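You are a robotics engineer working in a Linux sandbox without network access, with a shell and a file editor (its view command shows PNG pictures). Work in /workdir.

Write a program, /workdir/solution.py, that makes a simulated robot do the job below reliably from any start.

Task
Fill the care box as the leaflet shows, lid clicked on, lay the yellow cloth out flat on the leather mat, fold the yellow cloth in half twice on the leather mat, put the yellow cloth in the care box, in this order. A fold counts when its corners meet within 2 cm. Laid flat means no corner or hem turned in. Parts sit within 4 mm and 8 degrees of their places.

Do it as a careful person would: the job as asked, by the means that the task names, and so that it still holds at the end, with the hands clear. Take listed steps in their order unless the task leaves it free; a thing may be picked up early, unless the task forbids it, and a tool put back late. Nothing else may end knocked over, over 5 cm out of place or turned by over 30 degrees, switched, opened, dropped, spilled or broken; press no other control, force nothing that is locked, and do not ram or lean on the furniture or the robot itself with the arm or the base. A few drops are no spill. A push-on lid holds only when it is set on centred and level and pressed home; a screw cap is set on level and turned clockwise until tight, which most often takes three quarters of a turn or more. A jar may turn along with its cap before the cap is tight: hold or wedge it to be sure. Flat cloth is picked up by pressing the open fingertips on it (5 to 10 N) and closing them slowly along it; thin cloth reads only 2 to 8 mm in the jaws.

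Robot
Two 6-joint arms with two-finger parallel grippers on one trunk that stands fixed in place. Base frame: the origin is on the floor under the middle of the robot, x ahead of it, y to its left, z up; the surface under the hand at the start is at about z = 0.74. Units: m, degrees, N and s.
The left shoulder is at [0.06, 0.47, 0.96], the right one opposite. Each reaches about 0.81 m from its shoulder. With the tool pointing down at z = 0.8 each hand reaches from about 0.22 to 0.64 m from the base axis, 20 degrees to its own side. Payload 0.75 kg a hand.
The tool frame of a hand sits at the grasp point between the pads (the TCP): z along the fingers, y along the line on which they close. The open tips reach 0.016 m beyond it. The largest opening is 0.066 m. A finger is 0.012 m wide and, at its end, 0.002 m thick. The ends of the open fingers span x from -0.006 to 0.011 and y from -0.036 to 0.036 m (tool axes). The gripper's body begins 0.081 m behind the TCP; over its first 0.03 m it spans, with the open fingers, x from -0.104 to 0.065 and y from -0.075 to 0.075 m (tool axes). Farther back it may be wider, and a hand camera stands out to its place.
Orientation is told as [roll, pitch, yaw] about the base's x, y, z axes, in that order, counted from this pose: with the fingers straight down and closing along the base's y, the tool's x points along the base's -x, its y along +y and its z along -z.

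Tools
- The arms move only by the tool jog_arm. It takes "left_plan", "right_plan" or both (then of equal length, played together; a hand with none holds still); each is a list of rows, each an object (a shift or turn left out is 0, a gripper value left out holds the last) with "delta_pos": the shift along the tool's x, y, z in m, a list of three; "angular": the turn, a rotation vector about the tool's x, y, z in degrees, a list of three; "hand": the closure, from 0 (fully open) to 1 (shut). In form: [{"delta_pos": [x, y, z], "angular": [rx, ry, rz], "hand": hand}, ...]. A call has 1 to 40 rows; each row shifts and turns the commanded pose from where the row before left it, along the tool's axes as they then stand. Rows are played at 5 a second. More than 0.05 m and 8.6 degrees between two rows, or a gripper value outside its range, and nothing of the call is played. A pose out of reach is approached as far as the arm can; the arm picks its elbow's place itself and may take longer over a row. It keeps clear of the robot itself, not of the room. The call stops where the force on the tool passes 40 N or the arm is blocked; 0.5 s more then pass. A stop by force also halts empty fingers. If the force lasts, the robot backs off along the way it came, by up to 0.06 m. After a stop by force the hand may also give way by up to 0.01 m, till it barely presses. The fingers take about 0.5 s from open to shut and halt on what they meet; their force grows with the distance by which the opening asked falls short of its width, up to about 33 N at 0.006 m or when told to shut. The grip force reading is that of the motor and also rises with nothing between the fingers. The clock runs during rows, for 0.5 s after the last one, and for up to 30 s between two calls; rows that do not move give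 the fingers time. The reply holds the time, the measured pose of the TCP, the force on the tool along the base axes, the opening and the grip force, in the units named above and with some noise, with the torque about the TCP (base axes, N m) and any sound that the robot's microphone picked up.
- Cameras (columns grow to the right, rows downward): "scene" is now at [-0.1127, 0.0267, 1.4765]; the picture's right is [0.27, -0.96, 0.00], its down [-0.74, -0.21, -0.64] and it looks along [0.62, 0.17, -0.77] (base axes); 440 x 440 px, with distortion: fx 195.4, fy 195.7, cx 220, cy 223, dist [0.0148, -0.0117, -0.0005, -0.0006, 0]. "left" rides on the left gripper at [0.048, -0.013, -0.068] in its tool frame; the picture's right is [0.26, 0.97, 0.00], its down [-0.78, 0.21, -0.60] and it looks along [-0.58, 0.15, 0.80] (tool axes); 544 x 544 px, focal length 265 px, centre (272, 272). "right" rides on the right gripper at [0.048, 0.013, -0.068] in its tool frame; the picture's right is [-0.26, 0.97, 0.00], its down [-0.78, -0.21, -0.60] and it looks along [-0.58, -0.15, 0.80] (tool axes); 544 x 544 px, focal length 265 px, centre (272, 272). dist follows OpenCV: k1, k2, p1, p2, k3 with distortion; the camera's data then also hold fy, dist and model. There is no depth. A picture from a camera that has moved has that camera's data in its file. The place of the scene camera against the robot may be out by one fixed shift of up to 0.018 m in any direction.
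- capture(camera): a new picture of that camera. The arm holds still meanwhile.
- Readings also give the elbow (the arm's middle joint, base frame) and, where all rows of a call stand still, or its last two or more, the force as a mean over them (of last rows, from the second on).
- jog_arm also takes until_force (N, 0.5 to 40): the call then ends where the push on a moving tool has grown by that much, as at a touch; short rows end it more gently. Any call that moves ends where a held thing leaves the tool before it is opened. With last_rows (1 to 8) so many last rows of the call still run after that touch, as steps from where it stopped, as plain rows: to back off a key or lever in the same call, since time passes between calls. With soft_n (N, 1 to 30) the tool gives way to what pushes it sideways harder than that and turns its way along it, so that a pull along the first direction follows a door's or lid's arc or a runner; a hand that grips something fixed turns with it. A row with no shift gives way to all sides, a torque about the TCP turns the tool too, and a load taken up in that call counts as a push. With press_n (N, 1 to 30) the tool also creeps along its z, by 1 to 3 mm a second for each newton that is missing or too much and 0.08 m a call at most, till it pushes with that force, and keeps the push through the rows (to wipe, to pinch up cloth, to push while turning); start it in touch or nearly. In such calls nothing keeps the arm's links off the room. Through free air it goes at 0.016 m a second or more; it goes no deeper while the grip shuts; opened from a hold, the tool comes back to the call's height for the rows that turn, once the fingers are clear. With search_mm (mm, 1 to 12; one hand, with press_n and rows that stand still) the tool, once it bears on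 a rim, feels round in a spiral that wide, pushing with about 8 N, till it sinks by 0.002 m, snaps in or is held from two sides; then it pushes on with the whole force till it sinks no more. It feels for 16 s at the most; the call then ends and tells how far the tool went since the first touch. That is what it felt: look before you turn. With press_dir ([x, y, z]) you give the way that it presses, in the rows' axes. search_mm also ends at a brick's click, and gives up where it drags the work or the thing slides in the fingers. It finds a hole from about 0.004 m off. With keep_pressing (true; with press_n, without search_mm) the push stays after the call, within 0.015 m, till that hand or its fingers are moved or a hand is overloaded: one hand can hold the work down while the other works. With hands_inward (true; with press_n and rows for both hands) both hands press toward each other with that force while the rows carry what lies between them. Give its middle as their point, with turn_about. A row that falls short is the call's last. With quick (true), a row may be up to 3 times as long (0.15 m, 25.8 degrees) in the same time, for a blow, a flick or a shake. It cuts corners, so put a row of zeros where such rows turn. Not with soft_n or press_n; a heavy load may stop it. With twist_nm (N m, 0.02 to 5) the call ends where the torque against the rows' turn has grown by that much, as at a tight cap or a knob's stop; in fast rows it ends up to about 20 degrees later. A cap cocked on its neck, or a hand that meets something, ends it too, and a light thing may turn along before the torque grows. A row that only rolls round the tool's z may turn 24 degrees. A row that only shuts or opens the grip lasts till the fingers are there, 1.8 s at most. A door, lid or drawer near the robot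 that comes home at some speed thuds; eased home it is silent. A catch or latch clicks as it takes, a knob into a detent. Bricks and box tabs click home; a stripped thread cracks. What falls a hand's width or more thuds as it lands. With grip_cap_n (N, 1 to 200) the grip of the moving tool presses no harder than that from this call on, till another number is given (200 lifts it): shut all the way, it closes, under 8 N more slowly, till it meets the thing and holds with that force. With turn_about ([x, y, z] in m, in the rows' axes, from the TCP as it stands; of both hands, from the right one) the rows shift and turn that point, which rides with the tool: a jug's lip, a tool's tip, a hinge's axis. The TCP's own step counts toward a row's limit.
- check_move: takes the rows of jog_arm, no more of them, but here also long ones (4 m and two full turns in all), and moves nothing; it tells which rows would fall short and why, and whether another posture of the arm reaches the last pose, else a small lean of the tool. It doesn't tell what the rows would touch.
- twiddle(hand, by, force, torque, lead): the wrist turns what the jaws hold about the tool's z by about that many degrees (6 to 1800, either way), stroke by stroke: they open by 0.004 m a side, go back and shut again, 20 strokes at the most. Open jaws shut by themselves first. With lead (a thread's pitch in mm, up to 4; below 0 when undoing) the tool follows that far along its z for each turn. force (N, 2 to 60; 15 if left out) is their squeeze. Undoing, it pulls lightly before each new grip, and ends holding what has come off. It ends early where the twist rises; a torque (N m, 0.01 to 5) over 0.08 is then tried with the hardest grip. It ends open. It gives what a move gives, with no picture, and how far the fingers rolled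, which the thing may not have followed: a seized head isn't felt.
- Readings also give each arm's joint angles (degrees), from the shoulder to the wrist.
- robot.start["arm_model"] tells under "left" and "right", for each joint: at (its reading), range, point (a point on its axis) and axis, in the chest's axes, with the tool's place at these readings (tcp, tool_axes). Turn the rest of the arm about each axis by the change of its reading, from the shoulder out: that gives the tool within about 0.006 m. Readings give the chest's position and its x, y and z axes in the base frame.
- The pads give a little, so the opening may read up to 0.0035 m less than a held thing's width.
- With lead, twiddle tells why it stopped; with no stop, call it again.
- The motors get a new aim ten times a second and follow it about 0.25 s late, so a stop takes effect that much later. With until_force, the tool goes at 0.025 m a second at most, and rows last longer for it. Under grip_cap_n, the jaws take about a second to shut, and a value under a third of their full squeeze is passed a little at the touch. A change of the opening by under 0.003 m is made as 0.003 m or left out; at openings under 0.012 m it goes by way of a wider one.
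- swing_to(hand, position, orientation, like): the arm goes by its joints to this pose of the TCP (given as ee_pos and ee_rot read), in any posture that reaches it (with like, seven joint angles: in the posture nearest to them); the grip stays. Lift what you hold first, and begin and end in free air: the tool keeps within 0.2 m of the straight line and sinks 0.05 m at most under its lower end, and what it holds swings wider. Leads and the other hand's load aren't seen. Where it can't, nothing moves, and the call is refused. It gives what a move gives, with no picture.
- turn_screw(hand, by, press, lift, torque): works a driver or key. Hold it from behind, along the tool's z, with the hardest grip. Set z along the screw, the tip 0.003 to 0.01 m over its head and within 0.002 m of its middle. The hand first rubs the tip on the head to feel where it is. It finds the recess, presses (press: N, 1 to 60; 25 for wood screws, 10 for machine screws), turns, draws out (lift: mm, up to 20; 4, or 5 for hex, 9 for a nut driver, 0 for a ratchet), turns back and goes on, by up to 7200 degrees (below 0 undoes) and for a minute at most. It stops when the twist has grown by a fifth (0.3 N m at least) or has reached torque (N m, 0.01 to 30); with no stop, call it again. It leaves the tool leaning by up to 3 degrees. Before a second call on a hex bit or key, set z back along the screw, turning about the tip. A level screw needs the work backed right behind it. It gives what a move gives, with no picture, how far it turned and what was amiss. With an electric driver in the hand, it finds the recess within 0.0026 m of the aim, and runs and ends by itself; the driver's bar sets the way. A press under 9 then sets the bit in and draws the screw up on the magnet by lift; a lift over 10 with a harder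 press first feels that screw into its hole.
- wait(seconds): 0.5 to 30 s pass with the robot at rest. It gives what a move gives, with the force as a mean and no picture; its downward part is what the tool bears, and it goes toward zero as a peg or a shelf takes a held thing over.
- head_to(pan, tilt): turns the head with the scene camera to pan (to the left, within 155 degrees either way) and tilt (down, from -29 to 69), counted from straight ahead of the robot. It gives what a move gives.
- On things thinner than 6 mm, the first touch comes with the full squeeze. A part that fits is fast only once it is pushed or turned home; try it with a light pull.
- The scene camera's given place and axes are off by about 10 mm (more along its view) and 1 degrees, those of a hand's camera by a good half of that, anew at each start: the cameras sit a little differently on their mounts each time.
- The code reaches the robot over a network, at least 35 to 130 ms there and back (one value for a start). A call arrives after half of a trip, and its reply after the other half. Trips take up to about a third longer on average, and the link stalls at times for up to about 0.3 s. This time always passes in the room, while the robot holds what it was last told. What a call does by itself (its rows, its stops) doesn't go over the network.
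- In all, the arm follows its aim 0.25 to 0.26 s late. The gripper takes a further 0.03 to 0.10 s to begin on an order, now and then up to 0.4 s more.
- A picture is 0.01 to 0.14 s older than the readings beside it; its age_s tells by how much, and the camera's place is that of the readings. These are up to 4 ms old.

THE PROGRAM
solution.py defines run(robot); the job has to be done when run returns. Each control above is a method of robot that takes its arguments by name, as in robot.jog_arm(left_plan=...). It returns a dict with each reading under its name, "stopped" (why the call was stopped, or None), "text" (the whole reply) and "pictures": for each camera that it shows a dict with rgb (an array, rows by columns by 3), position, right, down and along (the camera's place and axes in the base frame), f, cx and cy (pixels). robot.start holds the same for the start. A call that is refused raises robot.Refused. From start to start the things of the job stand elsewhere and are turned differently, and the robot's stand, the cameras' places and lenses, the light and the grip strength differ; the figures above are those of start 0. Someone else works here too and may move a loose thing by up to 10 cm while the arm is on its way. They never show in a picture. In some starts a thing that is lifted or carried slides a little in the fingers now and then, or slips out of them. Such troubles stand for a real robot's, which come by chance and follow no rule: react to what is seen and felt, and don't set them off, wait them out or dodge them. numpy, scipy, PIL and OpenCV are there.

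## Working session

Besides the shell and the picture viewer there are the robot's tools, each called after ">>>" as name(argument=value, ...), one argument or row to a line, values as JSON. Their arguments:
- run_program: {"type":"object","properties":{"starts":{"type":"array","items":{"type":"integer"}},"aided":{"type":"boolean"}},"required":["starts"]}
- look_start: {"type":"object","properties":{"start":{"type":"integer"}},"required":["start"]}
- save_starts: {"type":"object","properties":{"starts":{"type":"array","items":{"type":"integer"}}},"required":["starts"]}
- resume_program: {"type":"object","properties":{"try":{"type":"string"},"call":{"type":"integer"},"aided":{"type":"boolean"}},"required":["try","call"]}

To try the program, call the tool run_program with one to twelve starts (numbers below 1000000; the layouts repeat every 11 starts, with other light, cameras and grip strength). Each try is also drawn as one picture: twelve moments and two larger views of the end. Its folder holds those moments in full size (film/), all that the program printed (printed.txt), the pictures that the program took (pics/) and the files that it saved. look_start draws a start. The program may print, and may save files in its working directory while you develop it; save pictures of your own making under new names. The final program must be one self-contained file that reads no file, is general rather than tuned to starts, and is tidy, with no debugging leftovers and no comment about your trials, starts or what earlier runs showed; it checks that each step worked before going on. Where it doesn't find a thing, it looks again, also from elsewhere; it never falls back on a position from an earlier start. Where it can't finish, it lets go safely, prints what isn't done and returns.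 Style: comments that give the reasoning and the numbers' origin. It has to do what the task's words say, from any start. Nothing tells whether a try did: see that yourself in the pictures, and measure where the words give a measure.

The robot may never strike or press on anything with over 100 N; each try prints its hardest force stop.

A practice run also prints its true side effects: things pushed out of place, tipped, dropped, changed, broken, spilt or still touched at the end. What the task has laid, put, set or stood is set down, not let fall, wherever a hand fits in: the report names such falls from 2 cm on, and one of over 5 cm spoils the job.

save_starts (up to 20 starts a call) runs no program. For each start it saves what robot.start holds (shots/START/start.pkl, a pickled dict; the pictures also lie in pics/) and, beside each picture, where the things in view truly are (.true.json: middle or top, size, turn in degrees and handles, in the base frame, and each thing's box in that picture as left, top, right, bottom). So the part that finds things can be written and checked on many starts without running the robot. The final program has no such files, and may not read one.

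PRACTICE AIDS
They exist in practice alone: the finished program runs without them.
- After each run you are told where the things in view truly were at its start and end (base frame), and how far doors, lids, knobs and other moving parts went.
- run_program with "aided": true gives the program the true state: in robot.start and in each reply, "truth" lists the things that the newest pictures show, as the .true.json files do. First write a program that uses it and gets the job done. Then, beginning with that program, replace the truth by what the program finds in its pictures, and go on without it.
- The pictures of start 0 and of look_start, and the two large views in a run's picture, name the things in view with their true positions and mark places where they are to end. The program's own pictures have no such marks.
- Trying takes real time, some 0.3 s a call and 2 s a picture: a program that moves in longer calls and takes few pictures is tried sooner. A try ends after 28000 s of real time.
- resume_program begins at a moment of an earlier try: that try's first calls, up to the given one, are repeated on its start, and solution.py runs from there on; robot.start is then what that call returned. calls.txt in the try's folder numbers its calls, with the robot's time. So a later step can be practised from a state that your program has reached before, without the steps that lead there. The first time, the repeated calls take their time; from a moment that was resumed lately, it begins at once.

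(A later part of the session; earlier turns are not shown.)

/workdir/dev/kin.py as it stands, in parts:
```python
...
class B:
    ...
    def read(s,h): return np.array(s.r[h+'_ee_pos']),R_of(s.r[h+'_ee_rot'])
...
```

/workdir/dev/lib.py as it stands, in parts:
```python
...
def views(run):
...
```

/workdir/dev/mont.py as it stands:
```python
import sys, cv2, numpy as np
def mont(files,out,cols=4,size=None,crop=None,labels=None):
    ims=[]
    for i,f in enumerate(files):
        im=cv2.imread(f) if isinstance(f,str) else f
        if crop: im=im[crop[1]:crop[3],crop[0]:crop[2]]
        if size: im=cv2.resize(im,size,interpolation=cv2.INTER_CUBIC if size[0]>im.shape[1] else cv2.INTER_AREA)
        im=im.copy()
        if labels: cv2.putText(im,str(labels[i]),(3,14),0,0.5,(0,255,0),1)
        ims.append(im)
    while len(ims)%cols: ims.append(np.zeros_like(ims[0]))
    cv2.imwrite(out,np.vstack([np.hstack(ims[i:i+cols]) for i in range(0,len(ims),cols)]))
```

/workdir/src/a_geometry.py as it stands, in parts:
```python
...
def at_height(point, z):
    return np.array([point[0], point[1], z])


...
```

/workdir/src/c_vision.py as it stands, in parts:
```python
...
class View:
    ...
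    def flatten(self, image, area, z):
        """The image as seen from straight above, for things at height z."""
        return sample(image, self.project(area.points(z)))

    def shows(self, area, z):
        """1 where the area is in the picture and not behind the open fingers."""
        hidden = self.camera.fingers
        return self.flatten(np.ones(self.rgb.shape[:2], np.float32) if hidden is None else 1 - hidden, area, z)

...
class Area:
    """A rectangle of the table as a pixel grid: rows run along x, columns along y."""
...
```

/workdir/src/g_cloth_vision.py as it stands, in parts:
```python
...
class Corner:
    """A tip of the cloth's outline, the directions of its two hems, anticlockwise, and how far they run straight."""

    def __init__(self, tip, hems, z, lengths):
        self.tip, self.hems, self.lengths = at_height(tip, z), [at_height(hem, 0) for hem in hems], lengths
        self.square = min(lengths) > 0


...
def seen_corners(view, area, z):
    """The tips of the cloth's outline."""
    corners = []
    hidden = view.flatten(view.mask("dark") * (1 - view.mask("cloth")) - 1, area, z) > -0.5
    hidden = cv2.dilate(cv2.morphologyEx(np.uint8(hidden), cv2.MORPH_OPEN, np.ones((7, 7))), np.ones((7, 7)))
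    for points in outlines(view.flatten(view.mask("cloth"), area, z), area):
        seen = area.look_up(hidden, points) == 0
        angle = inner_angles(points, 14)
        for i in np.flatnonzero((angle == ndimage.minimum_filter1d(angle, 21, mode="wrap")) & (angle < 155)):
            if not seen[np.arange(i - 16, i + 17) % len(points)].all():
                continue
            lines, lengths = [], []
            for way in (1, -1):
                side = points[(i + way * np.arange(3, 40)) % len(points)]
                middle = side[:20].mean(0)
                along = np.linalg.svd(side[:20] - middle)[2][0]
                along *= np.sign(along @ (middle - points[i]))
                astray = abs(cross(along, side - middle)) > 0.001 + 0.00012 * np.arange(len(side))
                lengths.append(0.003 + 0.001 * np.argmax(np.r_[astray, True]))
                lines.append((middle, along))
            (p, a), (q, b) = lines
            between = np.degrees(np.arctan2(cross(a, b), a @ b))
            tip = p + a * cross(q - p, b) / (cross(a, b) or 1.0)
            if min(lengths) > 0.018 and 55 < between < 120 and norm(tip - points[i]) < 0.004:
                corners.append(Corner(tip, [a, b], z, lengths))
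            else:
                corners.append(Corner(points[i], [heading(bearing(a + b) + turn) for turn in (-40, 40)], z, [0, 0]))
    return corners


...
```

```bash
cd /workdir; python3 - <<'E'
p='src/g_cloth_vision.py'; s=open(p).read()
s=s.replace('''    """A tip of the cloth's outline, the directions of its two hems, anticlockwise, and how far they run straight."""

    def __init__(self, tip, hems, z, lengths):
        self.tip, self.hems, self.lengths = at_height(tip, z), [at_height(hem, 0) for hem in hems], lengths
        self.square = min(lengths) > 0
''','''    """A tip of the cloth's outline, the directions of its two hems, anticlockwise, and whether it is sharp and square."""

    def __init__(self, tip, hems, z, square):
        self.tip, self.hems, self.square = at_height(tip, z), [at_height(hem, 0) for hem in hems], square
''')
s=s.replace("Corner(tip, [a, b], z, lengths)","Corner(tip, [a, b], z, True)").replace("for turn in (-40, 40)], z, [0, 0])","for turn in (-40, 40)], z, False)")
open(p,'w').write(s)
E
cat > dev/o2.py <<'E'
import sys,re; sys.path.insert(0,'/workdir/dev')
from lib import *
ims=[];lab=[]
for n in sys.argv[1].split(','):
    d,V=views(n); txt=open(f'/workdir/runs/{n}/notes.txt').read()
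    for tag in sys.argv[2].split(','):
      for k in re.findall(r'^(\d+) '+tag,txt,re.M):
        i=max(i for i,p in enumerate(d['pics']) if p['n']<=int(k) and p['cam']=='left'); c=np.array([0.43,0.18+0.035*(n[-1]=='8')]); A=Area(c-0.18,c+0.18,0.36/360)
        im=[np.clip(V(j).flatten(V(j).rgb,A,0.743),0,255) for j in (i-1,i)]
        ims.append(np.maximum(*im).astype(np.uint8)[::-1,::-1,::-1].copy()); lab.append(n+' '+tag)
mont(ims,'/workdir/dev/m.png',cols=int(sys.argv[3]),size=(360,360),labels=lab)
E
python3 dev/o2.py 159_start11,159_start9 taut,once 4; grep -h 'once 0\|^[0-9]* taut' runs/15[589]_*/notes.txt | sed 's/, /,/g; s/^[0-9]* //' | cut -c1-120 | sort | awk '{print}' | head -80
```

```text
once 0.481 [134,291,146,280] [317,319] [119,102,100,95] [383,215] 1 TRUE 0.49 z760 [3,3]
once 0.481 [135,293,146,285] [325,318] [87,109,94,98] [389,181] 2 TRUE 0.49 z759 [3,5]
once 0.482 [143,296,148,285] [326,323] [93,102,93,95] [388,192] 0 TRUE 0.5 z766 [3,4]
once 0.483 [136,296,146,287] [327,321] [80,110,98,96] [399,191] -1 TRUE 0.5 z757 [4,6]
once 0.483 [139,292,147,288] [326,321] [86,107,96,96] [396,180] 0 TRUE 0.5 z757 [2,5]
once 0.483 [141,297,146,281] [325,319] [86,97,99,97] [386,186] 2 TRUE 0.5 z757 [5,5]
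once 0.484 [142,293,148,288] [327,321] [83,99,94,94] [388,188] 0 TRUE 0.5 z755 [4,7]
once 0.485 [139,293,148,290] [328,321] [86,103,98,93] [393,182] -1 TRUE 0.5 z758 [2,4]
once 0.485 [141,292,146,288] [328,319] [83,103,100,94] [396,176] 1 TRUE 0.49 z755 [2,4]
once 0.487 [140,291,148,290] [328,321] [87,104,101,95] [393,184] -2 TRUE 0.5 z754 [4,7]
once 0.488 [140,293,146,290] [329,320] [81,105,97,100] [386,184] 0 TRUE 0.5 z756 [2,4]
once 0.488 [140,293,146,292] [329,322] [93,103,93,97] [392,186] 0 TRUE 0.51 z755 [1,3]
once 0.488 [141,294,148,288] [328,322] [91,100,93,96] [389,220] 2 TRUE 0.5 z756 [1,2]
once 0.488 [142,294,147,289] [329,321] [86,105,98,97] [388,182] 0 TRUE 0.5 z757 [3,4]
once 0.488 [142,297,145,284] [327,322] [90,100,96,100] [389,194] 0 TRUE 0.5 z755 [4,6]
once 0.489 [137,297,147,292] [329,325] [86,104,95,93] [386,194] 0 TRUE 0.51 z756 [4,4]
once 0.489 [138,296,147,291] [331,322] [81,107,94,98] [391,187] -1 TRUE 0.51 z756 [3,4]
once 0.489 [140,292,147,291] [329,321] [88,107,100,93] [387,185] 1 TRUE 0.5 z753 [4,6]
once 0.489 [140,294,147,291] [329,323] [91,101,96,93] [386,219] 1 TRUE 0.5 z755 [1,5]
once 0.489 [143,291,146,287] [326,320] [93,104,100,99] [391,186] 1 TRUE 0.5 z753 [1,7]
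once 0.489 [143,295,147,289] [328,323] [90,100,98,98] [388,181] 2 TRUE 0.5 z754 [1,6]
once 0.490 [139,296,146,288] [328,322] [88,105,97,97] [391,190] 0 TRUE 0.51 z756 [3,5]
once 0.491 [139,297,146,286] [326,323] [93,105,97,98] [385,185] -1 TRUE 0.51 z756 [4,7]
once 0.491 [141,294,146,294] [332,323] [83,100,98,96] [384,184] 1 TRUE 0.5 z753 [3,3]
once 0.493 [138,297,146,292] [331,322] [83,108,99,99] [380,185] 0 TRUE 0.5 z755 [4,5]
once 0.493 [140,292,148,299] [334,323] [81,127,94,93] [390,178] 3 TRUE 0.51 z758 [8,15]
once 0.493 [144,294,146,290] [329,323] [90,104,100,94] [392,179] 0 TRUE 0.51 z751 [2,3]
once 0.494 [138,299,146,292] [331,324] [86,103,94,100] [395,195] 2 TRUE 0.5 z755 [6,7]
once 0.498 [133,294,159,287] [325,325] [92,107,103,91] [384,182] 5 TRUE 0.51 z757 [17,32]
once 0.506 [151,291,145,286] [331,318] [99,106,94,96] [394,186] 1 TRUE 0.52 z757 [14,33]
once 0.510 [155,291,146,291] [333,322] [93,105,95,93] [383,175] -4 TRUE 0.53 z757 [13,34]
once 0.514 [155,291,147,294] [335,323] [94,107,92,95] [389,170] -4 TRUE 0.52 z757 [14,37]
once 0.524 [155,293,144,291] [333,323] [106,102,97,88] [389,197] 1 TRUE 0.54 z759 [23,50]
taut 0.905 [281,288,248,289] [388,394] [104,103,97,103] [425,178] 2 TRUE 0.91 z758 [390,378]
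taut 0.946 [261,293,287,287] [401,396] [103,103,98,102] [433,178] 0 TRUE 0.97 z749 [403,412]
taut 0.949 [283,288,288,284] [400,408] [104,107,97,105] [441,179] 0 TRUE 0.96 z751 [403,410]
taut 0.954 [283,289,290,284] [402,408] [103,108,97,103] [435,177] 0 TRUE 0.96 z750 [405,408]
taut 0.954 [284,291,291,285] [403,411] [102,106,94,95] [440,184] -1 TRUE 0.98 z751 [405,415]
taut 0.955 [288,287,288,287] [405,408] [99,103,97,105] [431,213] 0 TRUE 0.97 z748 [407,412]
taut 0.956 [284,290,290,284] [403,409] [106,105,96,107] [439,178] 0 TRUE 0.95 z748 [405,410]
taut 0.957 [283,291,288,284] [405,406] [103,108,97,108] [440,179] 0 TRUE 0.96 z749 [406,407]
taut 0.957 [283,292,289,286] [404,409] [100,103,101,105] [438,187] 0 TRUE 0.98 z748 [406,411]
taut 0.959 [284,291,290,286] [405,409] [103,104,99,102] [439,187] 0 TRUE 0.98 z749 [407,409]
taut 0.959 [285,289,288,287] [402,410] [107,107,100,97] [444,176] 0 TRUE 0.96 z749 [406,412]
taut 0.959 [289,274,291,289] [406,403] [104,117,96,100] [433,179] -1 TRUE 0.97 z750 [407,417]
taut 0.960 [287,288,291,288] [407,409] [98,105,92,100] [434,214] 0 TRUE 0.98 z749 [408,413]
taut 0.961 [286,287,294,287] [406,410] [104,112,93,106] [433,216] 0 TRUE 0.98 z750 [407,414]
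taut 0.962 [284,290,290,288] [405,410] [103,105,97,98] [437,185] 0 TRUE 0.97 z749 [408,412]
taut 0.963 [286,289,294,287] [405,411] [100,109,96,96] [437,183] 0 TRUE 0.97 z748 [407,413]
taut 0.964 [287,290,290,287] [405,411] [103,108,102,98] [436,184] 0 TRUE 0.97 z748 [409,413]
taut 0.966 [284,291,291,287] [406,410] [104,107,95,105] [438,178] 0 TRUE 0.96 z749 [408,409]
taut 0.967 [285,292,289,287] [408,407] [103,105,99,107] [439,188] 0 TRUE 0.98 z749 [410,409]
taut 0.967 [286,289,291,286] [406,409] [107,108,93,106] [438,184] 0 TRUE 0.98 z749 [407,411]
taut 0.967 [286,292,287,288] [406,409] [103,102,98,105] [438,187] 0 TRUE 0.98 z748 [409,411]
taut 0.968 [288,292,291,288] [405,415] [101,106,101,96] [439,179] 0 TRUE 0.98 z749 [407,417]
taut 0.968 [289,291,291,286] [407,410] [101,105,100,104] [434,184] 0 TRUE 0.98 z748 [410,412]
taut 0.969 [272,295,294,287] [408,404] [102,119,95,102] [435,175] -1 TRUE 0.98 z748 [408,413]
taut 0.969 [285,290,293,287] [408,409] [107,104,95,107] [439,187] 0 TRUE 0.98 z749 [409,410]
taut 0.972 [287,292,292,290] [409,411] [104,100,96,102] [430,188] 0 TRUE 0.97 z749 [410,412]
taut 0.975 [284,292,294,290] [411,410] [107,105,97,96] [429,186] 1 TRUE 0.98 z748 [414,412]
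taut 0.975 [286,293,293,288] [411,409] [100,107,99,105] [432,182] -1 TRUE 0.98 z750 [413,411]
taut 0.975 [288,293,292,289] [412,409] [99,102,99,106] [429,187] 0 TRUE 0.98 z748 [414,411]
taut 0.977 [285,294,291,290] [411,410] [104,103,98,104] [430,179] 0 TRUE 0.97 z750 [414,410]
taut 0.979 [287,293,292,292] [413,409] [104,102,98,104] [427,188] -1 TRUE 0.99 z748 [416,410]
taut 0.979 [288,293,294,290] [411,413] [103,107,95,102] [434,187] 0 TRUE 0.98 z748 [412,412]
taut 0.981 [287,293,294,290] [415,407] [102,106,95,104] [441,188] 0 TRUE 0.98 z748 [416,410]
```

View /workdir/dev/m.png

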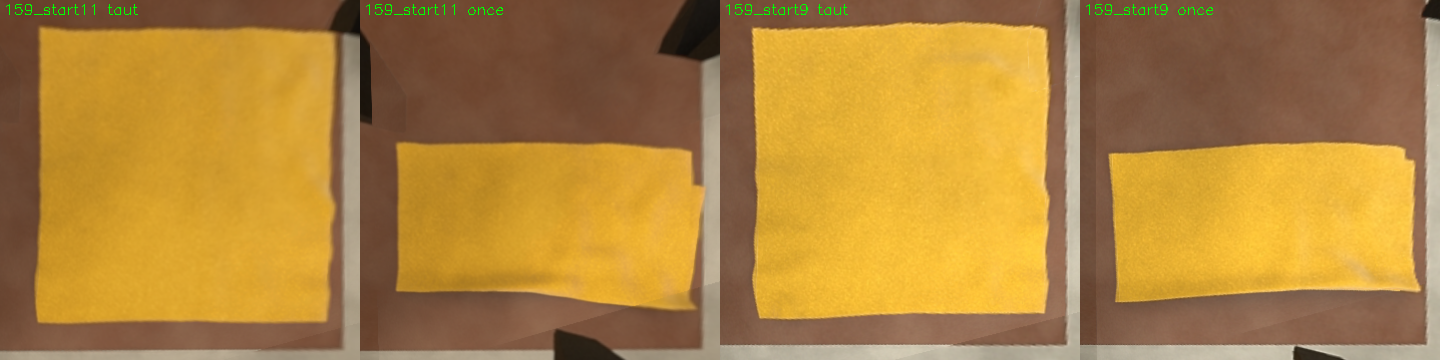

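```bash
cd /workdir; grep -n "def shows" -A12 src/c_vision.py; grep -n "def mask" -A32 src/c_vision.py; grep -n "fingers" src/*.py | grep -v "i_cloth\|h_kit\|b_motion"; grep -l "taut 0.946\|taut 0.959 .289, 274\|taut 0.905" runs/15[589]*/notes.txt; cat > dev/o3.py <<'E'
import sys,re; sys.path.insert(0,'/workdir/dev')
from lib import *
ims=[];lab=[]
for n in sys.argv[1].split(','):
    d,V=views(n); txt=open(f'/workdir/runs/{n}/notes.txt').read()
    for h in HANDS: V(0).camera
    k=re.findall(r'^(\d+) taut',txt,re.M)[0]
    i=max(i for i,p in enumerate(d['pics']) if p['n']<=int(k) and p['cam']=='left'); c=np.array([0.43,0.18]); A=Area(c-0.2,c+0.2,0.4/300)
    for j in (i-1,i):
        v=V(j); v.camera.fingers=d['cal']['fingers']['left']
        im=np.clip(v.flatten(v.rgb,A,0.743),0,255); w=v.shows(A,0.743); im[...,2]=np.where(w>0.5,im[...,2],255)
        ims.append(im.astype(np.uint8)[::-1,::-1,::-1].copy()); lab.append(n)
mont(ims,'/workdir/dev/m.png',cols=6,size=(300,300),labels=lab)
E
python3 dev/o3.py 159_start11,$(grep -l "taut 0.946\|taut 0.959 .289, 274" runs/15[589]*/notes.txt | cut -d/ -f2 | paste -sd,)
```

```text
90:    def shows(self, area, z):
91-        """1 where the area is in the picture and not behind the open fingers."""
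92-        hidden = self.camera.fingers
93-        return self.flatten(np.ones(self.rgb.shape[:2], np.float32) if hidden is None else 1 - hidden, area, z)
94-
95-    def edge_field(self, area=None, z=None):
96-        """Cosine and sine of twice the edges' direction, in the picture or on a level plane.
97-
98-        Faint edges count as much as strong ones, down to the grain of about 0.01 a pixel.
99-        """
100-        logs = np.log(cv2.GaussianBlur(self.rgb, (0, 0), 0.8) + 10)
101-        if area is None:
102-            gy, gx = np.gradient(logs, axis=(0, 1))
116:    def mask(self, name):
117-        """0 to 1 for each pixel.  The colours are measured against the bare table:
118-
119-                      log(R/G)  log(G/B)
120-            mat         0.33      0.18
121-            box         0.18      0.35
122-            cloth       0.22      0.9 and more (0.5 where it shines)
123-            brush       0.6       0.4
124-        """
125-        if name not in self.masks:
126-            red, yellow = self.raw[0] - self.camera.grey[0], self.raw[1] - self.camera.grey[1]
127-            light = self.raw[2] / self.camera.grey[2]
128-            rust = red - 0.5 * yellow
129-            lit = soft((light - 0.27) / 0.025)
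130-            self.masks[name] = np.float32({
131-                "dark": lambda: 1 - soft((light - 0.33) / 0.025),
132-                "light": lambda: np.log(light + 0.05),
133-                "grey": lambda: soft((0.09 - abs(red)) / 0.02) * soft((0.13 - abs(yellow)) / 0.03)
134-                * soft((light - 0.42) / 0.03),
135-                "mat": lambda: lit * soft((rust - 0.12) / 0.025) * soft((red - 0.15) / 0.03),
136-                "wood": lambda: lit * soft((yellow - 0.19) / 0.03) * soft((0.75 - yellow) / 0.05)
137-                * soft((0.12 - rust) / 0.025),
138-                "cloth": lambda: soft((light - 0.17) / 0.02) * soft((yellow - red - 0.26) / 0.06),
139-                "reddish": lambda: soft((light - 0.1) / 0.02) * soft((rust - 0.1) / 0.025),
140-                "any": lambda: np.ones_like(light),
141-                "brush": lambda: soft((light - 0.17) / 0.02) * soft((red - 0.46) / 0.03) * soft((rust - 0.2) / 0.03),
142-            }[name]())
143-        return self.masks[name]
144-
145-    def across(self, points, tangents, outward):
146-        """Pixel positions of edge points, the edge's normals there, and which are in view."""
147-        at = self.project(points)
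148-        along = self.project(points + 0.0005 * tangents) - at
src/a_geometry.py:85:    """Tool axes: turned by yaw, then leant so that the fingers point `toward`."""
src/c_vision.py:29:        self.fingers = None                 # the pixels that a hand's open fingers hide
src/c_vision.py:91:        """1 where the area is in the picture and not behind the open fingers."""
src/c_vision.py:92:        hidden = self.camera.fingers
src/d_tparts.py:193:# The tin and the brush stand 0.020 and 0.017 out of the box, so the fingers stay above it.
src/e_survey.py:40:    """Finds the open fingers' outline: they are all that stays dark in every picture of a hand."""
src/e_survey.py:45:    camera.fingers = cv2.dilate(np.float32(dark > 0.5), np.ones((9, 9)))
src/e_survey.py:69:    """Fits joint offsets and camera mountings to the edges of the mat, the box and the fingers.
src/f_eyes.py:21:        """A pose from which the hand camera sees `target` above the fingers, or None."""
runs/155_start11/notes.txt
runs/158_start11/notes.txt
runs/158_start6/notes.txt
```

View /workdir/dev/m.png

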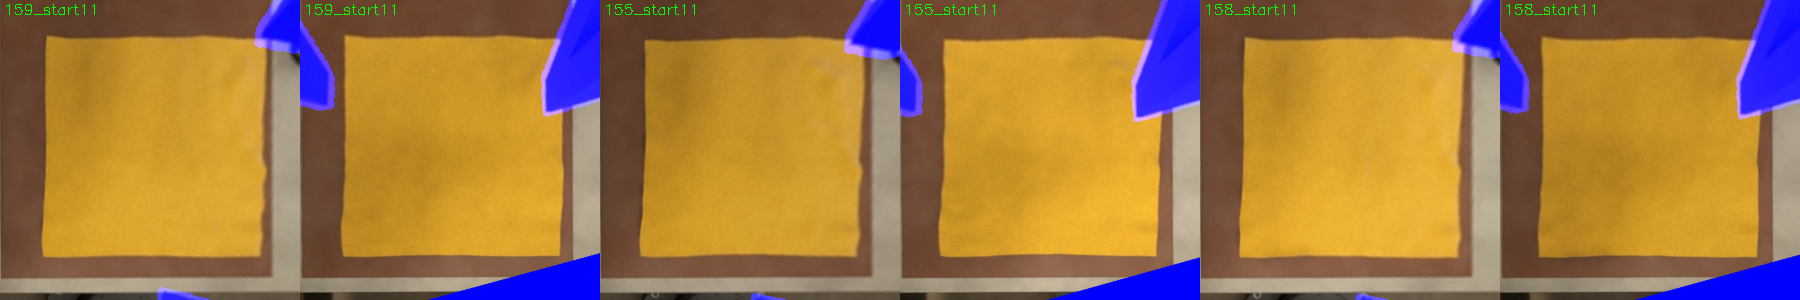

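```bash
cd /workdir; cat src/f_eyes.py | sed -n 1,75p; cat src/h_kit.py
```

```text
class Eyes:
    """Takes pictures and finds the things of the job in them."""

    def __init__(self, body):
        self.body = body
        pictures = body.robot.start["pictures"]
        self.cameras = {h: Camera(pictures[h], body.arms[h], body.reading(h)) for h in HANDS}
        self.cameras["scene"] = Camera(pictures["scene"])
        self.mat = self.box = None

    def shoot(self, name):
        if name in HANDS:                       # the hand creeps on a little after a move
            self.body.play({name: [{}] * 2})
        return View(self.body.robot.capture(camera=name)["pictures"][name], self.cameras[name])

    def overview(self):
        self.body.park()
        return self.shoot("scene")

    def viewpoint(self, hand, target, distance, yaw, tilt=0.0, floor=0.1):
        """A pose from which the hand camera sees `target` above the fingers, or None."""
        arm = self.body.arms[hand]
        sight = unit([-0.27, -0.07 * arm.sign, 0.96])        # towards the picture's upper middle
        for tilt in np.arange(tilt, 56, 3.0):
            axes = attitude(yaw, tilt, arm.outward(target))
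            pos = target - axes @ (distance * sight + self.cameras[hand].in_tool()[0])
            pos[2] = max(pos[2], TABLE_Z + floor)
            if arm.reaches(pos, axes) and pos[0] < 0.6:      # the leaflets stand beyond x = 0.72
                return pos, axes
        return None

    def look(self, hand, target, distance, yaw=None, **limits):
        yaw = self.body.arms[hand].outward(target) if yaw is None else yaw
        pose = self.viewpoint(hand, np.asarray(target, float), distance, yaw, **limits)
        if pose is None:
            return None
        self.body.travel(hand, *pose)
        return self.shoot(hand)

    def survey(self):
        """Calibrates both arms and all cameras on the mat and the box."""
        body = self.body
        body.park()
        body.set_opening(HANDS, MAX_OPEN)
        for pan, tilt in ((12, 53), (16, 50), (8, 56), (20, 55)):
            body.state = body.robot.head_to(pan=pan, tilt=tilt)
            scene = self.shoot("scene")
            learn_grey([scene])
            mat, box = rough_mat(scene), rough_box(scene)
            if mat is None or box is None:
                continue
            views = {"scene": [scene]}
            for hand, target in (("left", (mat[:3] + box[:3]) / 2), ("right", mat[:3] - [0, 0.08, 0])):
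                out = body.arms[hand].outward(target)
                # Each joint has to take well-spread angles for its offset to show.
                found = [self.look(hand, target, distance, out + turn, tilt=lean) for turn, lean, distance in (
                    (-140, 25, 0.3), (-85, -12, 0.22), (-45, 30, 0.3), (0, -12, 0.3), (10, 30, 0.24),
                    (60, 0, 0.2), (95, 30, 0.32), (140, 0, 0.24))]
                views[hand] = [view for view in found if view]
                learn_grey(views[hand])
                body.park()
            again = self.shoot("scene")
            moved = [now is None or norm(now[:2] - then[:2]) > 0.01 or abs(wrap(now[3] - then[3])) > 4
                     for now, then in ((rough_mat(again), mat), (rough_box(again), box))]
            if any(moved):
                continue
            self.mat, self.box, share = calibrate(self.cameras, views, mat, box)
            for hand in HANDS:
                body.resync(hand)
            if min(share.values()) > 0.7:
                return
        raise Trouble("the mat and the box were not found")

    def fit_box(self, view, box, least=15):
        """The box in a hand's picture, within some millimetres of `box`, or None if too little of it agrees."""
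# ----------------------------------------------------------------------------
# Filling the box
# ----------------------------------------------------------------------------
# The lowest spots of a leaning hand, in tool axes: its camera, its body's edge, its fingers' backs.
HAND_SPOTS = np.array([[0.07, y, -0.055] for y in (-0.025, 0, 0.025)]
                      + [[0.065, y, -0.081] for y in steps(0.075, 0.03)]
                      + [[0.004, side * (0.036 + 0.4 * s), TIP - s] for side in (1, -1) for s in (0, 0.02, 0.04)])
HAND_BODY = np.array([[x, y, -0.081] for x in (-0.104, 0.065) for y in (-0.075, 0.075)])
BENCH_BEYOND_MAT = 0.442     # the top of a higher bench begins 0.455 left of the mat's middle
CLUTTER_TOP = 0.057      # above the table: the heap of cloth and the candle arm


def grip_pose(part, place, axes):
    """The pose in which the fingers cross the part's middle, their lower corners clear of the table."""
    tilt = np.radians(attitude_parts(axes)[1])
    hold = min(part.hold, part.height - 0.001 - 0.005 * np.sin(tilt))
    return at_tips(place[:3] - hold * UP + unit(at_height(axes[:, 2], 0)) * hold / 2 * np.tan(tilt), axes)


class Clutter:
    """Where tall things stand, by a scene picture."""

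    def __init__(self, view):
        self.view, self.area = view, TABLE_AREA
        tall = view.mask("dark") + view.mask("brush") + view.mask("cloth")
        self.tall = np.float32(view.flatten(tall, self.area, TABLE_Z + 0.02) > 0.5)
        self.tall[:int(0.04 / self.area.cell)] = 0           # the dark floor before the table

    def lift_over(self, points, part, place):
        """How far the points have to rise to clear all but the part itself."""
        local = (points - place[:3]) @ about_z(place[3])
        own = np.hypot(np.maximum(abs(local[:, 0]) - (part.length or 0) / 2, 0), local[:, 1]) < part.width / 2 + 0.025
        under = (self.area.look_up(self.tall, points) > 0.3) & ~own
        return np.max(TABLE_Z + CLUTTER_TOP - points[under, 2], initial=0.0)


class Kit:
    """Clears the mat of the box, and puts the tin, its lid and the brush into it."""

    def __init__(self, body, eyes):
        self.body, self.eyes = body, eyes
        self.clutter = self.stand = None
        self.last_seen = {}

    # -- the box ---------------------------------------------------------------
    def place_box(self):
        """Slides the box to the mat's left side, recesses away from the robot, all in the left arm's reach."""
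        body, eyes = self.body, self.eyes
        goal = np.array([0.45, eyes.mat[1] + MAT_SIZE[1] / 2 + BOX_SIZE[0] / 2 + 0.017, 0, -90])
        for _ in range(6):
            box = eyes.find_box()
            gap = np.r_[goal[:2] - box[:2], 0, wrap(goal[3] - box[3])]
            if norm(gap[:2]) < 0.015 and abs(gap[3]) < 5:
                return
            way = self.box_drag(box, gap)
            body.travel("left", *raised(way[0], 0.035), opening=0.03)
            body.settle("left")
            if not body.lower("left", way[0], above=0.015) and 0.003 < body.shut("left", 200) < 0.009:
                body.move("left", *(raised(pose, 0.002) for pose in way[1:]), step=0.015)
                body.settle("left")
            body.back_off("left")
        raise Trouble("the box could not be moved off the mat")

    def box_drag(self, box, gap):
        """Poses of a hand that holds one of the tray's walls, for as much of the way as it reaches."""
        arm, bench = self.body.arms["left"], self.eyes.mat[1] + BENCH_BEYOND_MAT
        walls = [([side * 0.105, 0], 90) for side in (1, -1)] + [([0, -0.142], 0)]
        beyond = max(placed(box, BOX_EDGES[0])[:, 1].max() + 0.003 - bench, 0.03)      # the box passes under that top
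        for share in (1.0, 0.5, 0.25):
            ways = []
            for (wall, across), flip, bow in itertools.product(walls, (0, 180), (0, 0.04, 0.08)):
                way, left_most = [], []
                for t in np.linspace(0, share, 13):
                    # It turns before it is quite there, and if need be on a bow away from the side bench.
                    now = box[:4] + gap * [t, t * t if gap[1] > 0 else t, 0, min(1.25 * t, 1)]
                    now[1] -= bow * np.sin(np.pi * t)
                    pos, axes = at_tips(placed(now, [*wall, -0.012]), attitude(now[3] + across + flip))
                    way.append((pos, axes))
                    left_most += [*(pos + HAND_BODY @ axes.T)[:, 1], placed(now, BOX_EDGES[0])[:, 1].max() - beyond]
                rolls = np.array([arm.inverse(*pose)[5] for pose in way])
                if all(arm.reaches(*pose) for pose in way) and abs(np.diff(rolls)).max() < 90 and max(left_most) < bench:
                    ways.append((abs(rolls).max() + 100 * (across == 0) + 2000 * bow, way))
            if ways:
                return min(ways, key=lambda way: way[0])[1]
        raise Trouble("the box is out of reach")

    # -- taking a part ---------------------------------------------------------
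    def look_round(self):
        """Notes the clutter, and a free spot on the mat where both hands can reach."""
        view = self.eyes.overview()
        self.clutter = Clutter(view)
        edge, z = self.eyes.mat[1] - MAT_SIZE[1] / 2, self.eyes.mat[2]
        spots = [np.array([x, edge + y, z]) for x, y in ((0.41, 0.055), (0.34, 0.09), (0.41, 0.12), (0.34, 0.16))]
        free = [sample(view.mask("mat"), view.project(np.r_[circle(spot, 0.04, z, 12)[0], circle(spot, 0.02, z, 6)[0]]))
                .mean() > 0.85 for spot in spots]
        self.stand = spots[np.argmax(free)]
        return view

    def stand_pose(self, hand, part, tilt):
        out = self.body.arms[hand].outward(self.stand)
        return grip_pose(part, self.stand + part.height * UP, attitude(out, tilt, out))

    def best_grip(self, part, place):
        """The left hand upright if it reaches.  Else a hand leans, about its closing line only."""
        options, arm = [], self.body.arms["left"]
        yaws = place[3] + np.array([0, 180]) if part.length else arm.outward(place) + steps(60, 20)
        for yaw in yaws:
            pose = grip_pose(part, place, attitude(yaw))
            if arm.reaches(*pose) and arm.reaches(*raised(pose, 0.05)):
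                # A fallen brush is taken with its bristles to the hand's left, as stand_up() needs.
                wrong = part is FALLEN_BRUSH and yaw != place[3]
                options.append((0.05 * abs(wrap(yaw - arm.outward(place))) + 30 * wrong - 60, "left", pose))
        for (hand, arm), off in itertools.product(self.body.arms.items(), range(-60, 61, 5)):
            toward = arm.outward(place) + off
            skew = abs(wrap(toward - place[3], 180)) if part.length else 0     # the fingers turn it as they shut
            for tilt in range(2, part.steepest + 1 if skew <= 50 else 0):
                pose = grip_pose(part, place, attitude(toward, tilt, toward))
                if arm.reaches(*pose) and arm.reaches(*self.stand_pose(hand, part, tilt)):
                    options.append((tilt + 0.1 * abs(off) + 0.35 * skew, hand, pose))
                    break
        if not options:
            raise Miss(f"the {part.name} is out of reach")
        return min(options, key=lambda o: o[0] + 1500 * self.clutter.lift_over(
            o[2][0] + HAND_SPOTS @ o[2][1].T, part, place))[1:]

    def hover(self, part, place):
        """Looks at the part from right above its grip.  Returns its form and place, the hand and its pose."""
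        body, form, hand = self.body, part, None
        for _ in range(4):
            before, (hand, pose) = hand, self.best_grip(form, place)
            if before not in (None, hand):
                body.park(before)
            body.travel(hand, *raised(pose, form.hold + 0.04), opening=MAX_OPEN)
            found = self.eyes.identify(part, self.eyes.shoot(hand), place)
            if found is None:
                break
            form, place = found
            new_hand, new_pose = self.best_grip(form, place)
            if new_hand == hand and norm(new_pose[0] - pose[0]) < 0.015 and norm(rot_vec(new_pose[1] @ pose[1].T)) < 0.4:
                return form, place, hand, new_pose
        body.park()
        return None

    def find(self, part):
        """Tries where the part was last seen, then the scene picture, then the hand cameras' wider views."""
        def places():
            if part.name in self.last_seen:
                yield self.last_seen.pop(part.name)
            yield from self.eyes.candidates(part, [self.look_round()], 2)
            yield from self.eyes.candidates(part, self.eyes.wide_views() + [self.look_round()], 4)
        for place in places():
            try:
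                found = self.hover(part, place)
            except Miss:
                continue
            if found:
                return found
        raise Miss(f"the {part.name} was not found within reach")

    def holds(self, hand, part):
        # The pads give, so the opening reads up to 0.0035 less than the width.
        return -0.0035 < self.body.width(hand) - part.width < 0.001 and self.body.state[hand + "_finger_force"] > 8

    def take(self, hand, part, pose):
        body = self.body
        body.move(hand, raised(pose, part.hold + 0.012), step=0.02)
        body.settle(hand)
        if body.lower(hand, pose):
            raise Miss(f"the fingers came down on the {part.name}")
        body.settle(hand, within=0.001, tries=2)
        body.shut(hand, 20 if part is LID else 200)
        if not self.holds(hand, part):
            raise Miss(f"the {part.name} was not gripped")

    def carry(self, hand, part, *way, step=0.025):
        if self.body.move(hand, *way, step=step) or not self.holds(hand, part):
            raise Miss(f"the {part.name} slipped")

    def set_down(self, hand, part, pose, yaw):
        body = self.body
        self.carry(hand, part, raised(pose, 0.005), step=0.015)
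        body.settle(hand, within=0.002)
        body.move(hand, raised(pose, -0.001))
        body.back_off(hand)
        self.last_seen[part.name] = np.array([*(self.stand + part.height * UP), yaw, 0, 0])
        if hand == "right":
            body.park(hand)

    def bring_near(self, hand, part, place):
        """Carries a part to the free spot, no higher than the things on the way ask for."""
        start = self.body.aim[hand]
        goal = self.stand_pose(hand, part, attitude_parts(start[1])[1])
        arm, routes = self.body.arms[hand], []
        rim = circle((0, 0), max(part.width, part.length or 0) / 2 + 0.005, 0, 12)[0]
        for bow in (0, 0.04, -0.04, 0.08):
            middle = (start[0] + goal[0]) / 2
            out = arm.outward(middle)           # from here on the hand leans in the arm's plane
            middle = middle + bow * heading(out), attitude(out, attitude_parts(start[1])[1], out)
            poses = self.body.line(hand, start, middle, 0.02) + self.body.line(hand, middle, goal, 0.02)
            spots = [np.r_[pos + HAND_SPOTS @ axes.T, at_height(pos, TABLE_Z) + rim] for pos, axes in poses]
            lift = max(self.clutter.lift_over(np.concatenate(spots), part, place), 0.011,
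                       max(self.eyes.ground(pos) for pos, _ in poses) - TABLE_Z + 0.009)
            if bow == 0 or arm.reaches(*middle):
                routes.append((lift + 0.05 * abs(bow), [raised(pose, lift) for pose in (start, middle, goal)]))
        self.carry(hand, part, *min(routes, key=lambda route: route[0])[1])
        self.set_down(hand, part, goal, attitude_parts(goal[1])[0])

    def stand_up(self, place, pose):
        """Rights a fallen brush: each hand rolls 45 degrees, and the right one takes its back from the left."""
        body, yaw = self.body, attitude_parts(pose[1])[0]
        if abs(wrap(yaw - place[3])) > 90:      # the wrist cannot turn to it yet
            self.take("left", FALLEN_BRUSH, pose)
            return self.bring_near("left", FALLEN_BRUSH, place)
        self.take("left", FALLEN_BRUSH, (pose[0] + 0.025 * heading(yaw), pose[1]))
        top, rolled = self.stand + 0.05 * UP, attitude(0, 45, -90)
        lying = rolled @ FINGERS_DOWN           # the fallen brush's axes, as held
        held = at_tips(top + lying @ [0.025, 0, -FALLEN_BRUSH.hold], rolled)
        self.carry("left", FALLEN_BRUSH, raised(body.aim["left"], 0.03), raised(held, 0.01), held)
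        body.settle("left")
        back = top + lying @ [-0.025, -FALLEN_BRUSH.width / 2, -FALLEN_BRUSH.height / 2]
        standing, leant = attitude(0, 45, 90) @ FINGERS_DOWN, attitude(0, 25, 0)
        meet = at_tips(back + standing @ [0, 0, -BRUSH.hold], standing @ leant)
        away = meet[0] + 0.05 * standing[:, 2], meet[1]
        body.travel("right", *away, opening=0.05)
        body.settle("right")
        body.move("right", meet, step=0.012)
        body.settle("right")
        body.shut("right", 200)
        if not self.holds("right", BRUSH):
            body.set_opening(["right"], 0.05)
            body.move("right", away, step=0.015)
            body.park("right")
            self.set_down("left", FALLEN_BRUSH, grip_pose(FALLEN_BRUSH, self.stand + [0.025, 0, 0.024], attitude(0)), 0)
            raise Miss("the brush was not handed over")
        body.set_opening(["left"], 0.055)
        body.shift("left", 0.06 * lying[:, 2], step=0.015)
        body.park("left")
        out = body.arms["right"].outward(self.stand)
        goal = grip_pose(BRUSH, self.stand + BRUSH.height * UP - 0.025 * heading(out), attitude(out, 25, out))
        self.carry("right", BRUSH, raised(goal, 0.02))
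        return self.set_down("right", BRUSH, goal, out)

    def fetch(self, part):
        """Ends with the part upright in the left hand."""
        for _ in range(5):
            form, place, hand, pose = self.find(part)
            upright = attitude_parts(pose[1])[1] < 1
            if upright and form is FALLEN_BRUSH:
                self.stand_up(place, pose)
                continue
            if upright and part.length:         # a little off its middle, both ends are in the picture
                pose = pose[0] + 0.006 * pose[1][:, 0], pose[1]
            self.take(hand, form, pose)
            if upright:
                return
            self.bring_near(hand, form, place)
        raise Miss(f"the {part.name} could not be brought within reach")

    # -- putting a part in -----------------------------------------------------
    def seat(self, part):
        """Where the middle of the part's top belongs.  The lid's top is 0.002 thick."""
        height = TIN.height + 0.002 if part is LID else part.height
        return placed(self.eyes.box, [*(SLOT if part.length else POCKET), height - BOX_HEIGHT + BOX_FLOOR + 0.001])

    def line_up(self, part, yaw):
        """Sees the held part and the box in one picture.  Returns the pose that seats it, or None."""
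        body, eyes = self.body, self.eyes
        view = eyes.shoot("left")
        box = eyes.fit_box(view, eyes.box)
        held, share = part.measure_held(view, [0.002 if part.length else -0.004, 0, part.hold - TIP, 0, 0, 0])
        note("   held", (1000 * held[:3]).round(1), held[3:].round(), round(share, 2), box is None or ((box - eyes.box)[:4] * [1e3, 1e3, 1e3, 1]).round(1))
        if share < 0.45 or abs(held[5]) > 12 or (box is None and not part.length):
            return None
        if not part.length:                     # the brush hides its slot, but has room to spare in it
            eyes.box = box
        axes = attitude(yaw) @ FINGERS_DOWN @ frame(held)[1].T @ FINGERS_DOWN
        pose = self.seat(part) - axes @ FINGERS_DOWN @ held[:3], axes
        return pose if pose[0][2] - TIP > eyes.box[2] + 0.0005 else None       # slid up so far, the fingers would bear

    def lower_in(self, part, seated, depth):
        """Lowers a part that is lined up.  Returns whether it went down.

        The tin and the lid have under a millimetre of play.  Tipped, they dip one
        edge past the rim while still 0.004 off; drawn against the rim they centre
        themselves, and are then set level.
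        """
        body, side = self.body, unit(at_height(seated[1][:, 1], 0))      # `side` points to the bench
        low_edge = self.seat(part) + (depth - part.height) * UP - part.width / 2 * side
        start = raised(seated, depth)

        def tipped(angle, aside, sunk):
            turn = rot(np.radians(angle) * np.cross(side, UP))
            return low_edge + turn @ (start[0] - low_edge) + aside * side - sunk * UP, turn @ start[1]

        angle, aside = (0, 0) if part.length else (7, 0.004 if part is TIN else -0.004)
        body.move("left", tipped(angle, aside, -0.003), step=0.004)
        body.settle("left", within=0.001)
        body.move("left", tipped(angle, aside, 0.005), tipped(angle, -0.7 * aside, 0.005),
                  tipped(angle / 2, -0.5 * aside, 0.006), tipped(0, -0.4 * aside, 0.007), tipped(0, 0, 0.009), step=0.002)
        note("   hook", ((body.pose("left")[0] - body.aim["left"][0]) * 1000).round(1))
        if body.pose("left")[0][2] > start[0][2] - 0.004:
            return False
        body.move("left", raised(seated, -0.003), step=0.003)
        note("   down", ((body.pose("left")[0] - seated[0]) * 1000).round(1))
        return body.pose("left")[0][2] < seated[0][2] + 0.0045

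    def put_in(self, part):
        body, eyes = self.body, self.eyes
        self.fetch(part)
        start, depth = body.aim["left"], 0.009 if part is LID else BOX_HEIGHT - BOX_FLOOR
        yaw = eyes.box[3] + (0 if part.length else 90)
        pose = grip_pose(part, self.seat(part), attitude(yaw))
        over = raised(pose, depth + 0.02)
        beside = np.array([over[0][0] - 0.05, eyes.box[1] - BOX_SIZE[0] / 2 - 0.08, over[0][2]]), over[1]
        if start[0][1] < beside[0][1]:          # low over the free mat, where a slip does no harm
            self.carry("left", part, raised(start, 0.011), (at_height(beside[0], start[0][2] + 0.011), over[1]), beside)
        else:
            self.carry("left", part, (at_height(start[0], max(start[0][2], over[0][2])), start[1]))
        body.settle("left", within=0.004)       # the load may hold it down, and it has to clear the box
        self.carry("left", part, over, raised(pose, depth + 0.009))
        for _ in range(3):
            body.settle("left", within=0.002, tries=2)
            pose = self.line_up(part, yaw)
            if pose is None or not self.holds("left", part):
                break
            if self.lower_in(part, pose, depth):
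                body.back_off("left")
                return
            self.carry("left", part, raised(pose, depth + 0.009), step=0.008)
        if self.holds("left", part):            # it sits askew in the fingers, or the box is not where it was
            goal = self.stand_pose("left", part, 0)
            self.carry("left", part, raised(body.aim["left"], 0.025))
            self.carry("left", part, (at_height(goal[0], body.aim["left"][0][2]), goal[1]))
            self.set_down("left", part, goal, attitude_parts(goal[1])[0])
        raise Miss(f"the {part.name} did not go in")

    def is_in(self, part):
        """Looks down on the part's place, from two sides if need be."""
        body, eyes = self.body, self.eyes
        for yaw in (-45, 0):
            if yaw == 0:
                eyes.find_box()
            body.travel("left", *at_tips(self.seat(part) + 0.06 * UP, attitude(eyes.box[3] + 90 + yaw)), opening=MAX_OPEN)
            view = eyes.shoot("left")
            box = eyes.fit_box(view, eyes.box, least=30)
            if box is not None:
                eyes.box = box
                seat = self.seat(part)
                place, share = part.measure(view, seat, 0.01, (box[3],))
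                note("   check", part.name, (1000 * (place[:3] - seat)).round(1), place[3:].round(1), round(share, 2), round(part.looks_right(view, place), 2))
                if share * part.looks_right(view, place) > 0.45 and norm(place[:3] - seat) < 0.0045:
                    return True
        return False

    def press_lid(self):
        """Presses the lid's middle with the shut fingertips."""
        body = self.body
        pose = at_tips(self.seat(LID) - 0.002 * heading(0), attitude(0))     # the hand gives way outwards
        body.travel("left", *raised(pose, 0.025), opening=0.0)
        body.lower("left", raised(pose, 0.004), above=0.006)
        for force in (15, 28):
            if "snap" not in body.heard:
                body.press("left", force, [{}] * 8)
        body.shift("left", 0.06 * UP, step=0.02)
        body.back_off("left")

    def fill(self, part):
        """Puts one part in and checks it; whatever goes wrong, it is looked for and taken afresh."""
        for _ in range(6):
            try:
                self.place_box()
                self.look_round()
                self.body.heard = ""
                self.put_in(part)
                if part is LID and "snap" not in self.body.heard:
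                    self.press_lid()
                if self.is_in(part) and (part is not LID or "snap" in self.body.heard):
                    return
                if "snap" in self.body.heard and part is LID:
                    break                       # taking the lid again would pull the tin out with it
                self.last_seen[part.name] = np.array([*self.seat(part), self.eyes.box[3], 0, 0])
            except Miss as miss:
                print(f"{miss}; trying again")
                self.body.back_off(*HANDS)
        raise Trouble(f"the {part.name} is not in its place")
```

```bash
cd /workdir; for s in 1 5; do echo "== $s"; awk '/IN lid/{f=1} f' runs/102_start$s/notes.txt | cut -c1-130 | head -40; done; grep -h "held\|hook\|down" runs/102_start{0,2,3,4,6,7,8,9}/notes.txt | awk 'NR%1==0' | grep -B0 "True" | cut -c1-100; sed -n 185,197p src/d_tparts.py; cat src/d_things.py | head -50
```

```text
== 1
230 IN lid
286    held [  8.   -0.4 -10. ] [-0. -0.  1.] 0.8 [ 0.3 -0.2  0.1  0.1]
292    hook [1.5 0.1 4.2]
293    down [ 4.4 -0.  11.8]
297    held [ 9.9 -0.5 -9.7] [ 0. -1.  2.] 0.79 [ 0.1 -0.1  0.5  0.1]
303    hook [1.5 0.5 4.6]
304    down [ 3.7  0.5 12.4]
308    held [ 9.4 -0.5 -8.9] [ 0. -0.  3.] 0.83 [ 0.4 -0.9  0.3  0.2]
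314    hook [2.4 1.1 4.6]
315    down [ 3.6  1.2 13. ]
327 the brush did not go in; trying again
357    held [ 11.1   0.3 -10.1] [-1. -0. -1.] 0.62 [ 0.4 -0.3 -0.2  0.2]
363    hook [0.5 1.  2.6]
364    down [3.5 1.7 9.5]
367    held [ 9.2 -0.2 -7.9] [-0.  0. -1.] 0.79 [ 0.5  1.8  0.3 -0.4]
372    hook [ 1.2 -1.1  2.9]
373    down [ 1.7 -4.1  4.7]
377    held [ 9.7 -0.5 -7.7] [ 0. -0.  8.] 0.77 True
383    hook [2.1 0.1 5.3]
391 the brush did not go in; trying again
424    held [  5.3  -0.6 -12.3] [ 0.  0. -0.] 0.84 [-0.1  0.5  0.9  0. ]
430    hook [1.3 1.5 4.7]
431    down [1.2 1.  3.8]
437    check brush [2.3 3.4 2.1] [269.1   0.1   0.5] 0.9 1.0
445    check brush [2.2 3.5 2. ] [268.9  -0.1   0.4] 0.84 1.0
476    held [ 11.7   0.7 -13.2] [-1. -1. -4.] 0.71 [ 0.2 -0.5 -0.2  0.1]
482    hook [-0.2 -1.2  2.2]
483    down [ 1.1 -2.5  2.9]
489    check brush [2.7 6.6 1.6] [266.2  -0.   -0.6] 0.7 1.0
497    check brush [ 3.7  4.3 -1.7] [265.9   0.2  -0.6] 0.67 1.0
544    held [ -0.7  -0.3 -10.4] [ -0.  -1. -14.] 0.78 [-1.5  0.3  0.3 -0.4]
555 the brush did not go in; trying again
581 the brush slipped; trying again
585 Traceback (most recent call last):
  File "/workdir/dev/ex.py", line 66, in run
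    try: go(x)
         ~~^^^
  File "solution.py", line 3, in go
    def go(x): kit(x); cloth(x)
               ~~~^^^
== 5
228 IN lid
252 STOP 252 in row 13 (right hand): the held thing left the tool
252 the brush slipped; trying again
281 the brush was not gripped; trying again
338 the brush was not gripped; trying again
364 the brush was not gripped; trying again
397 the brush was not gripped; trying again
425 the brush was not gripped; trying again
429 Traceback (most recent call last):
  File "/workdir/dev/ex.py", line 66, in run
    try: go(x)
         ~~^^^
  File "solution.py", line 3, in go
    def go(x): kit(x); cloth(x)
               ~~~^^^
  File "/workdir/dev/t_all.py", line 13, in kit
    k.fill(part); note('IN',part.name)
    ~~~~~~^^^^^^
  File "/workdir/src/h_kit.py", line 385, in fill
    raise Trouble(f"the {part.name} is not in its place")
lib.Trouble: the brush is not in its place

281    held [-1.2  0.1 -8.3] [ -0.   0. -11.] 0.63 True
--
325    held [ 3.4  0.1 -2.5] [-0. -0.  2.] 0.62 True
--
437    held [  4.4  -0.3 -16. ] [ 1.  0. -4.] 0.67 True
--
491    held [ 8.1 -0.2 -8.3] [ 0. -0.  3.] 0.68 True
--
541    held [  1.2   0.1 -11.9] [ 0.  0. -5.] 0.84 True
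        """1 if black bristles, or the back in front of them, are seen where they should be."""
        offset = -2 * self.middle * [0, 1, 0] + [0, 0, -0.012] if self.middle[1] else [0, 0, -0.027]
        tufts = placed(place, np.array(offset) * [1, 0.6, 1] + np.outer(steps(0.04, 0.004), [1, 0, 0]))
        dark, red = (sample(view.mask(name), view.project(tufts)) for name in ("dark", "reddish"))
        return float(np.mean(dark * (1 - red) if self.middle[1] else np.maximum(dark, red))) ** 0.5


BOX = BoxTop()
# The tin and the brush stand 0.020 and 0.017 out of the box, so the fingers stay above it.
TIN = Round("tin", 0.052, 0.038, 0.014, 50, disc=0.024, black=True)
LID = Round("lid", 0.057, 0.011, 0.009, 40, disc=0.0277, black=False)
BRUSH = Brush("brush", 0.024, 0.035, 0.012, 50, block=(0.024, 0.017))
FALLEN_BRUSH = Brush("brush", 0.035, 0.024, 0.016, 45, block=(0.017, 0.024), aside=-0.009)   # bristles to its +y
# ----------------------------------------------------------------------------
# The things of the job.  Sizes were measured in close pictures.
# ----------------------------------------------------------------------------
TABLE_Z = 0.74                                 # as told; refined by the survey
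MAT_SIZE, MAT_THICK = np.array([0.39, 0.365]), 0.002
BOX_SIZE, BOX_HEIGHT, BOX_FLOOR = np.array([0.216, 0.29]), 0.022, 0.004
POCKET, POCKET_RADIUS = np.array([-0.0657, 0.105]), 0.0268       # in the box's own axes
SLOT, SLOT_SIZE = np.array([0.0435, 0.105]), np.array([0.1076, 0.0256])
TRAY, TRAY_SIZE = np.array([0.0, -0.037]), np.array([0.204, 0.204])

MAT_EDGES = rectangle((0, 0), MAT_SIZE, 0.0, 0.012)
BOX_EDGES = rectangle((0, 0), BOX_SIZE, 0.0, 0.01)
RECESS_EDGES = [np.concatenate(part) for part in zip(
    circle(POCKET, POCKET_RADIUS, 0.0, 32), rectangle(SLOT, SLOT_SIZE, 0.0, 0.008),
    rectangle(TRAY, TRAY_SIZE, 0.0, 0.014))]


def frame(values):
    """Place and axes from x, y, z, yaw and, if given, a small lean about x and y."""
    lean = rot(np.radians([values[4], values[5], 0])) if len(values) > 4 else np.eye(3)
    return np.array(values[:3]), lean @ about_z(values[3])


def placed(values, points):
    pos, axes = frame(values)
    points = np.asarray(points, float)
    if points.shape[-1] == 2:
        points = np.concatenate([points, 0 * points[..., :1]], -1)
    return pos + points @ axes.T


class Edges:
    """Edge points of a thing, in its own axes, and where a picture shows them."""

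    def __init__(self, *parts):
        self.points, self.pixels, self.normals = (np.concatenate(p) for p in zip(*parts))

    def misses(self, view, values):
        return ((view.project(placed(values, self.points)) - self.pixels) * self.normals).sum(1)


def trace(view, values, edges, reach, inner, outer, keep=None, least=1e-6, **step):
    """Finds level edges of a thing near where `values` puts them."""
    points, outward = placed(values, edges[0]), edges[1] @ frame(values)[1].T
    at, normals, seen = view.across(points, np.cross(UP, outward), outward)
    pixels, strength = view.edge_search(at, normals, reach, inner, outer, **step)
    seen &= strength > least
    if keep:                                    # by the side of the edge that the camera is on
        seen &= keep * ((view.pos - points) * outward).sum(1) > 0.002
    return edges[0][seen], pixels[seen], normals[seen]grep: runs/102_start2/notes.txt: No such file or directory
```

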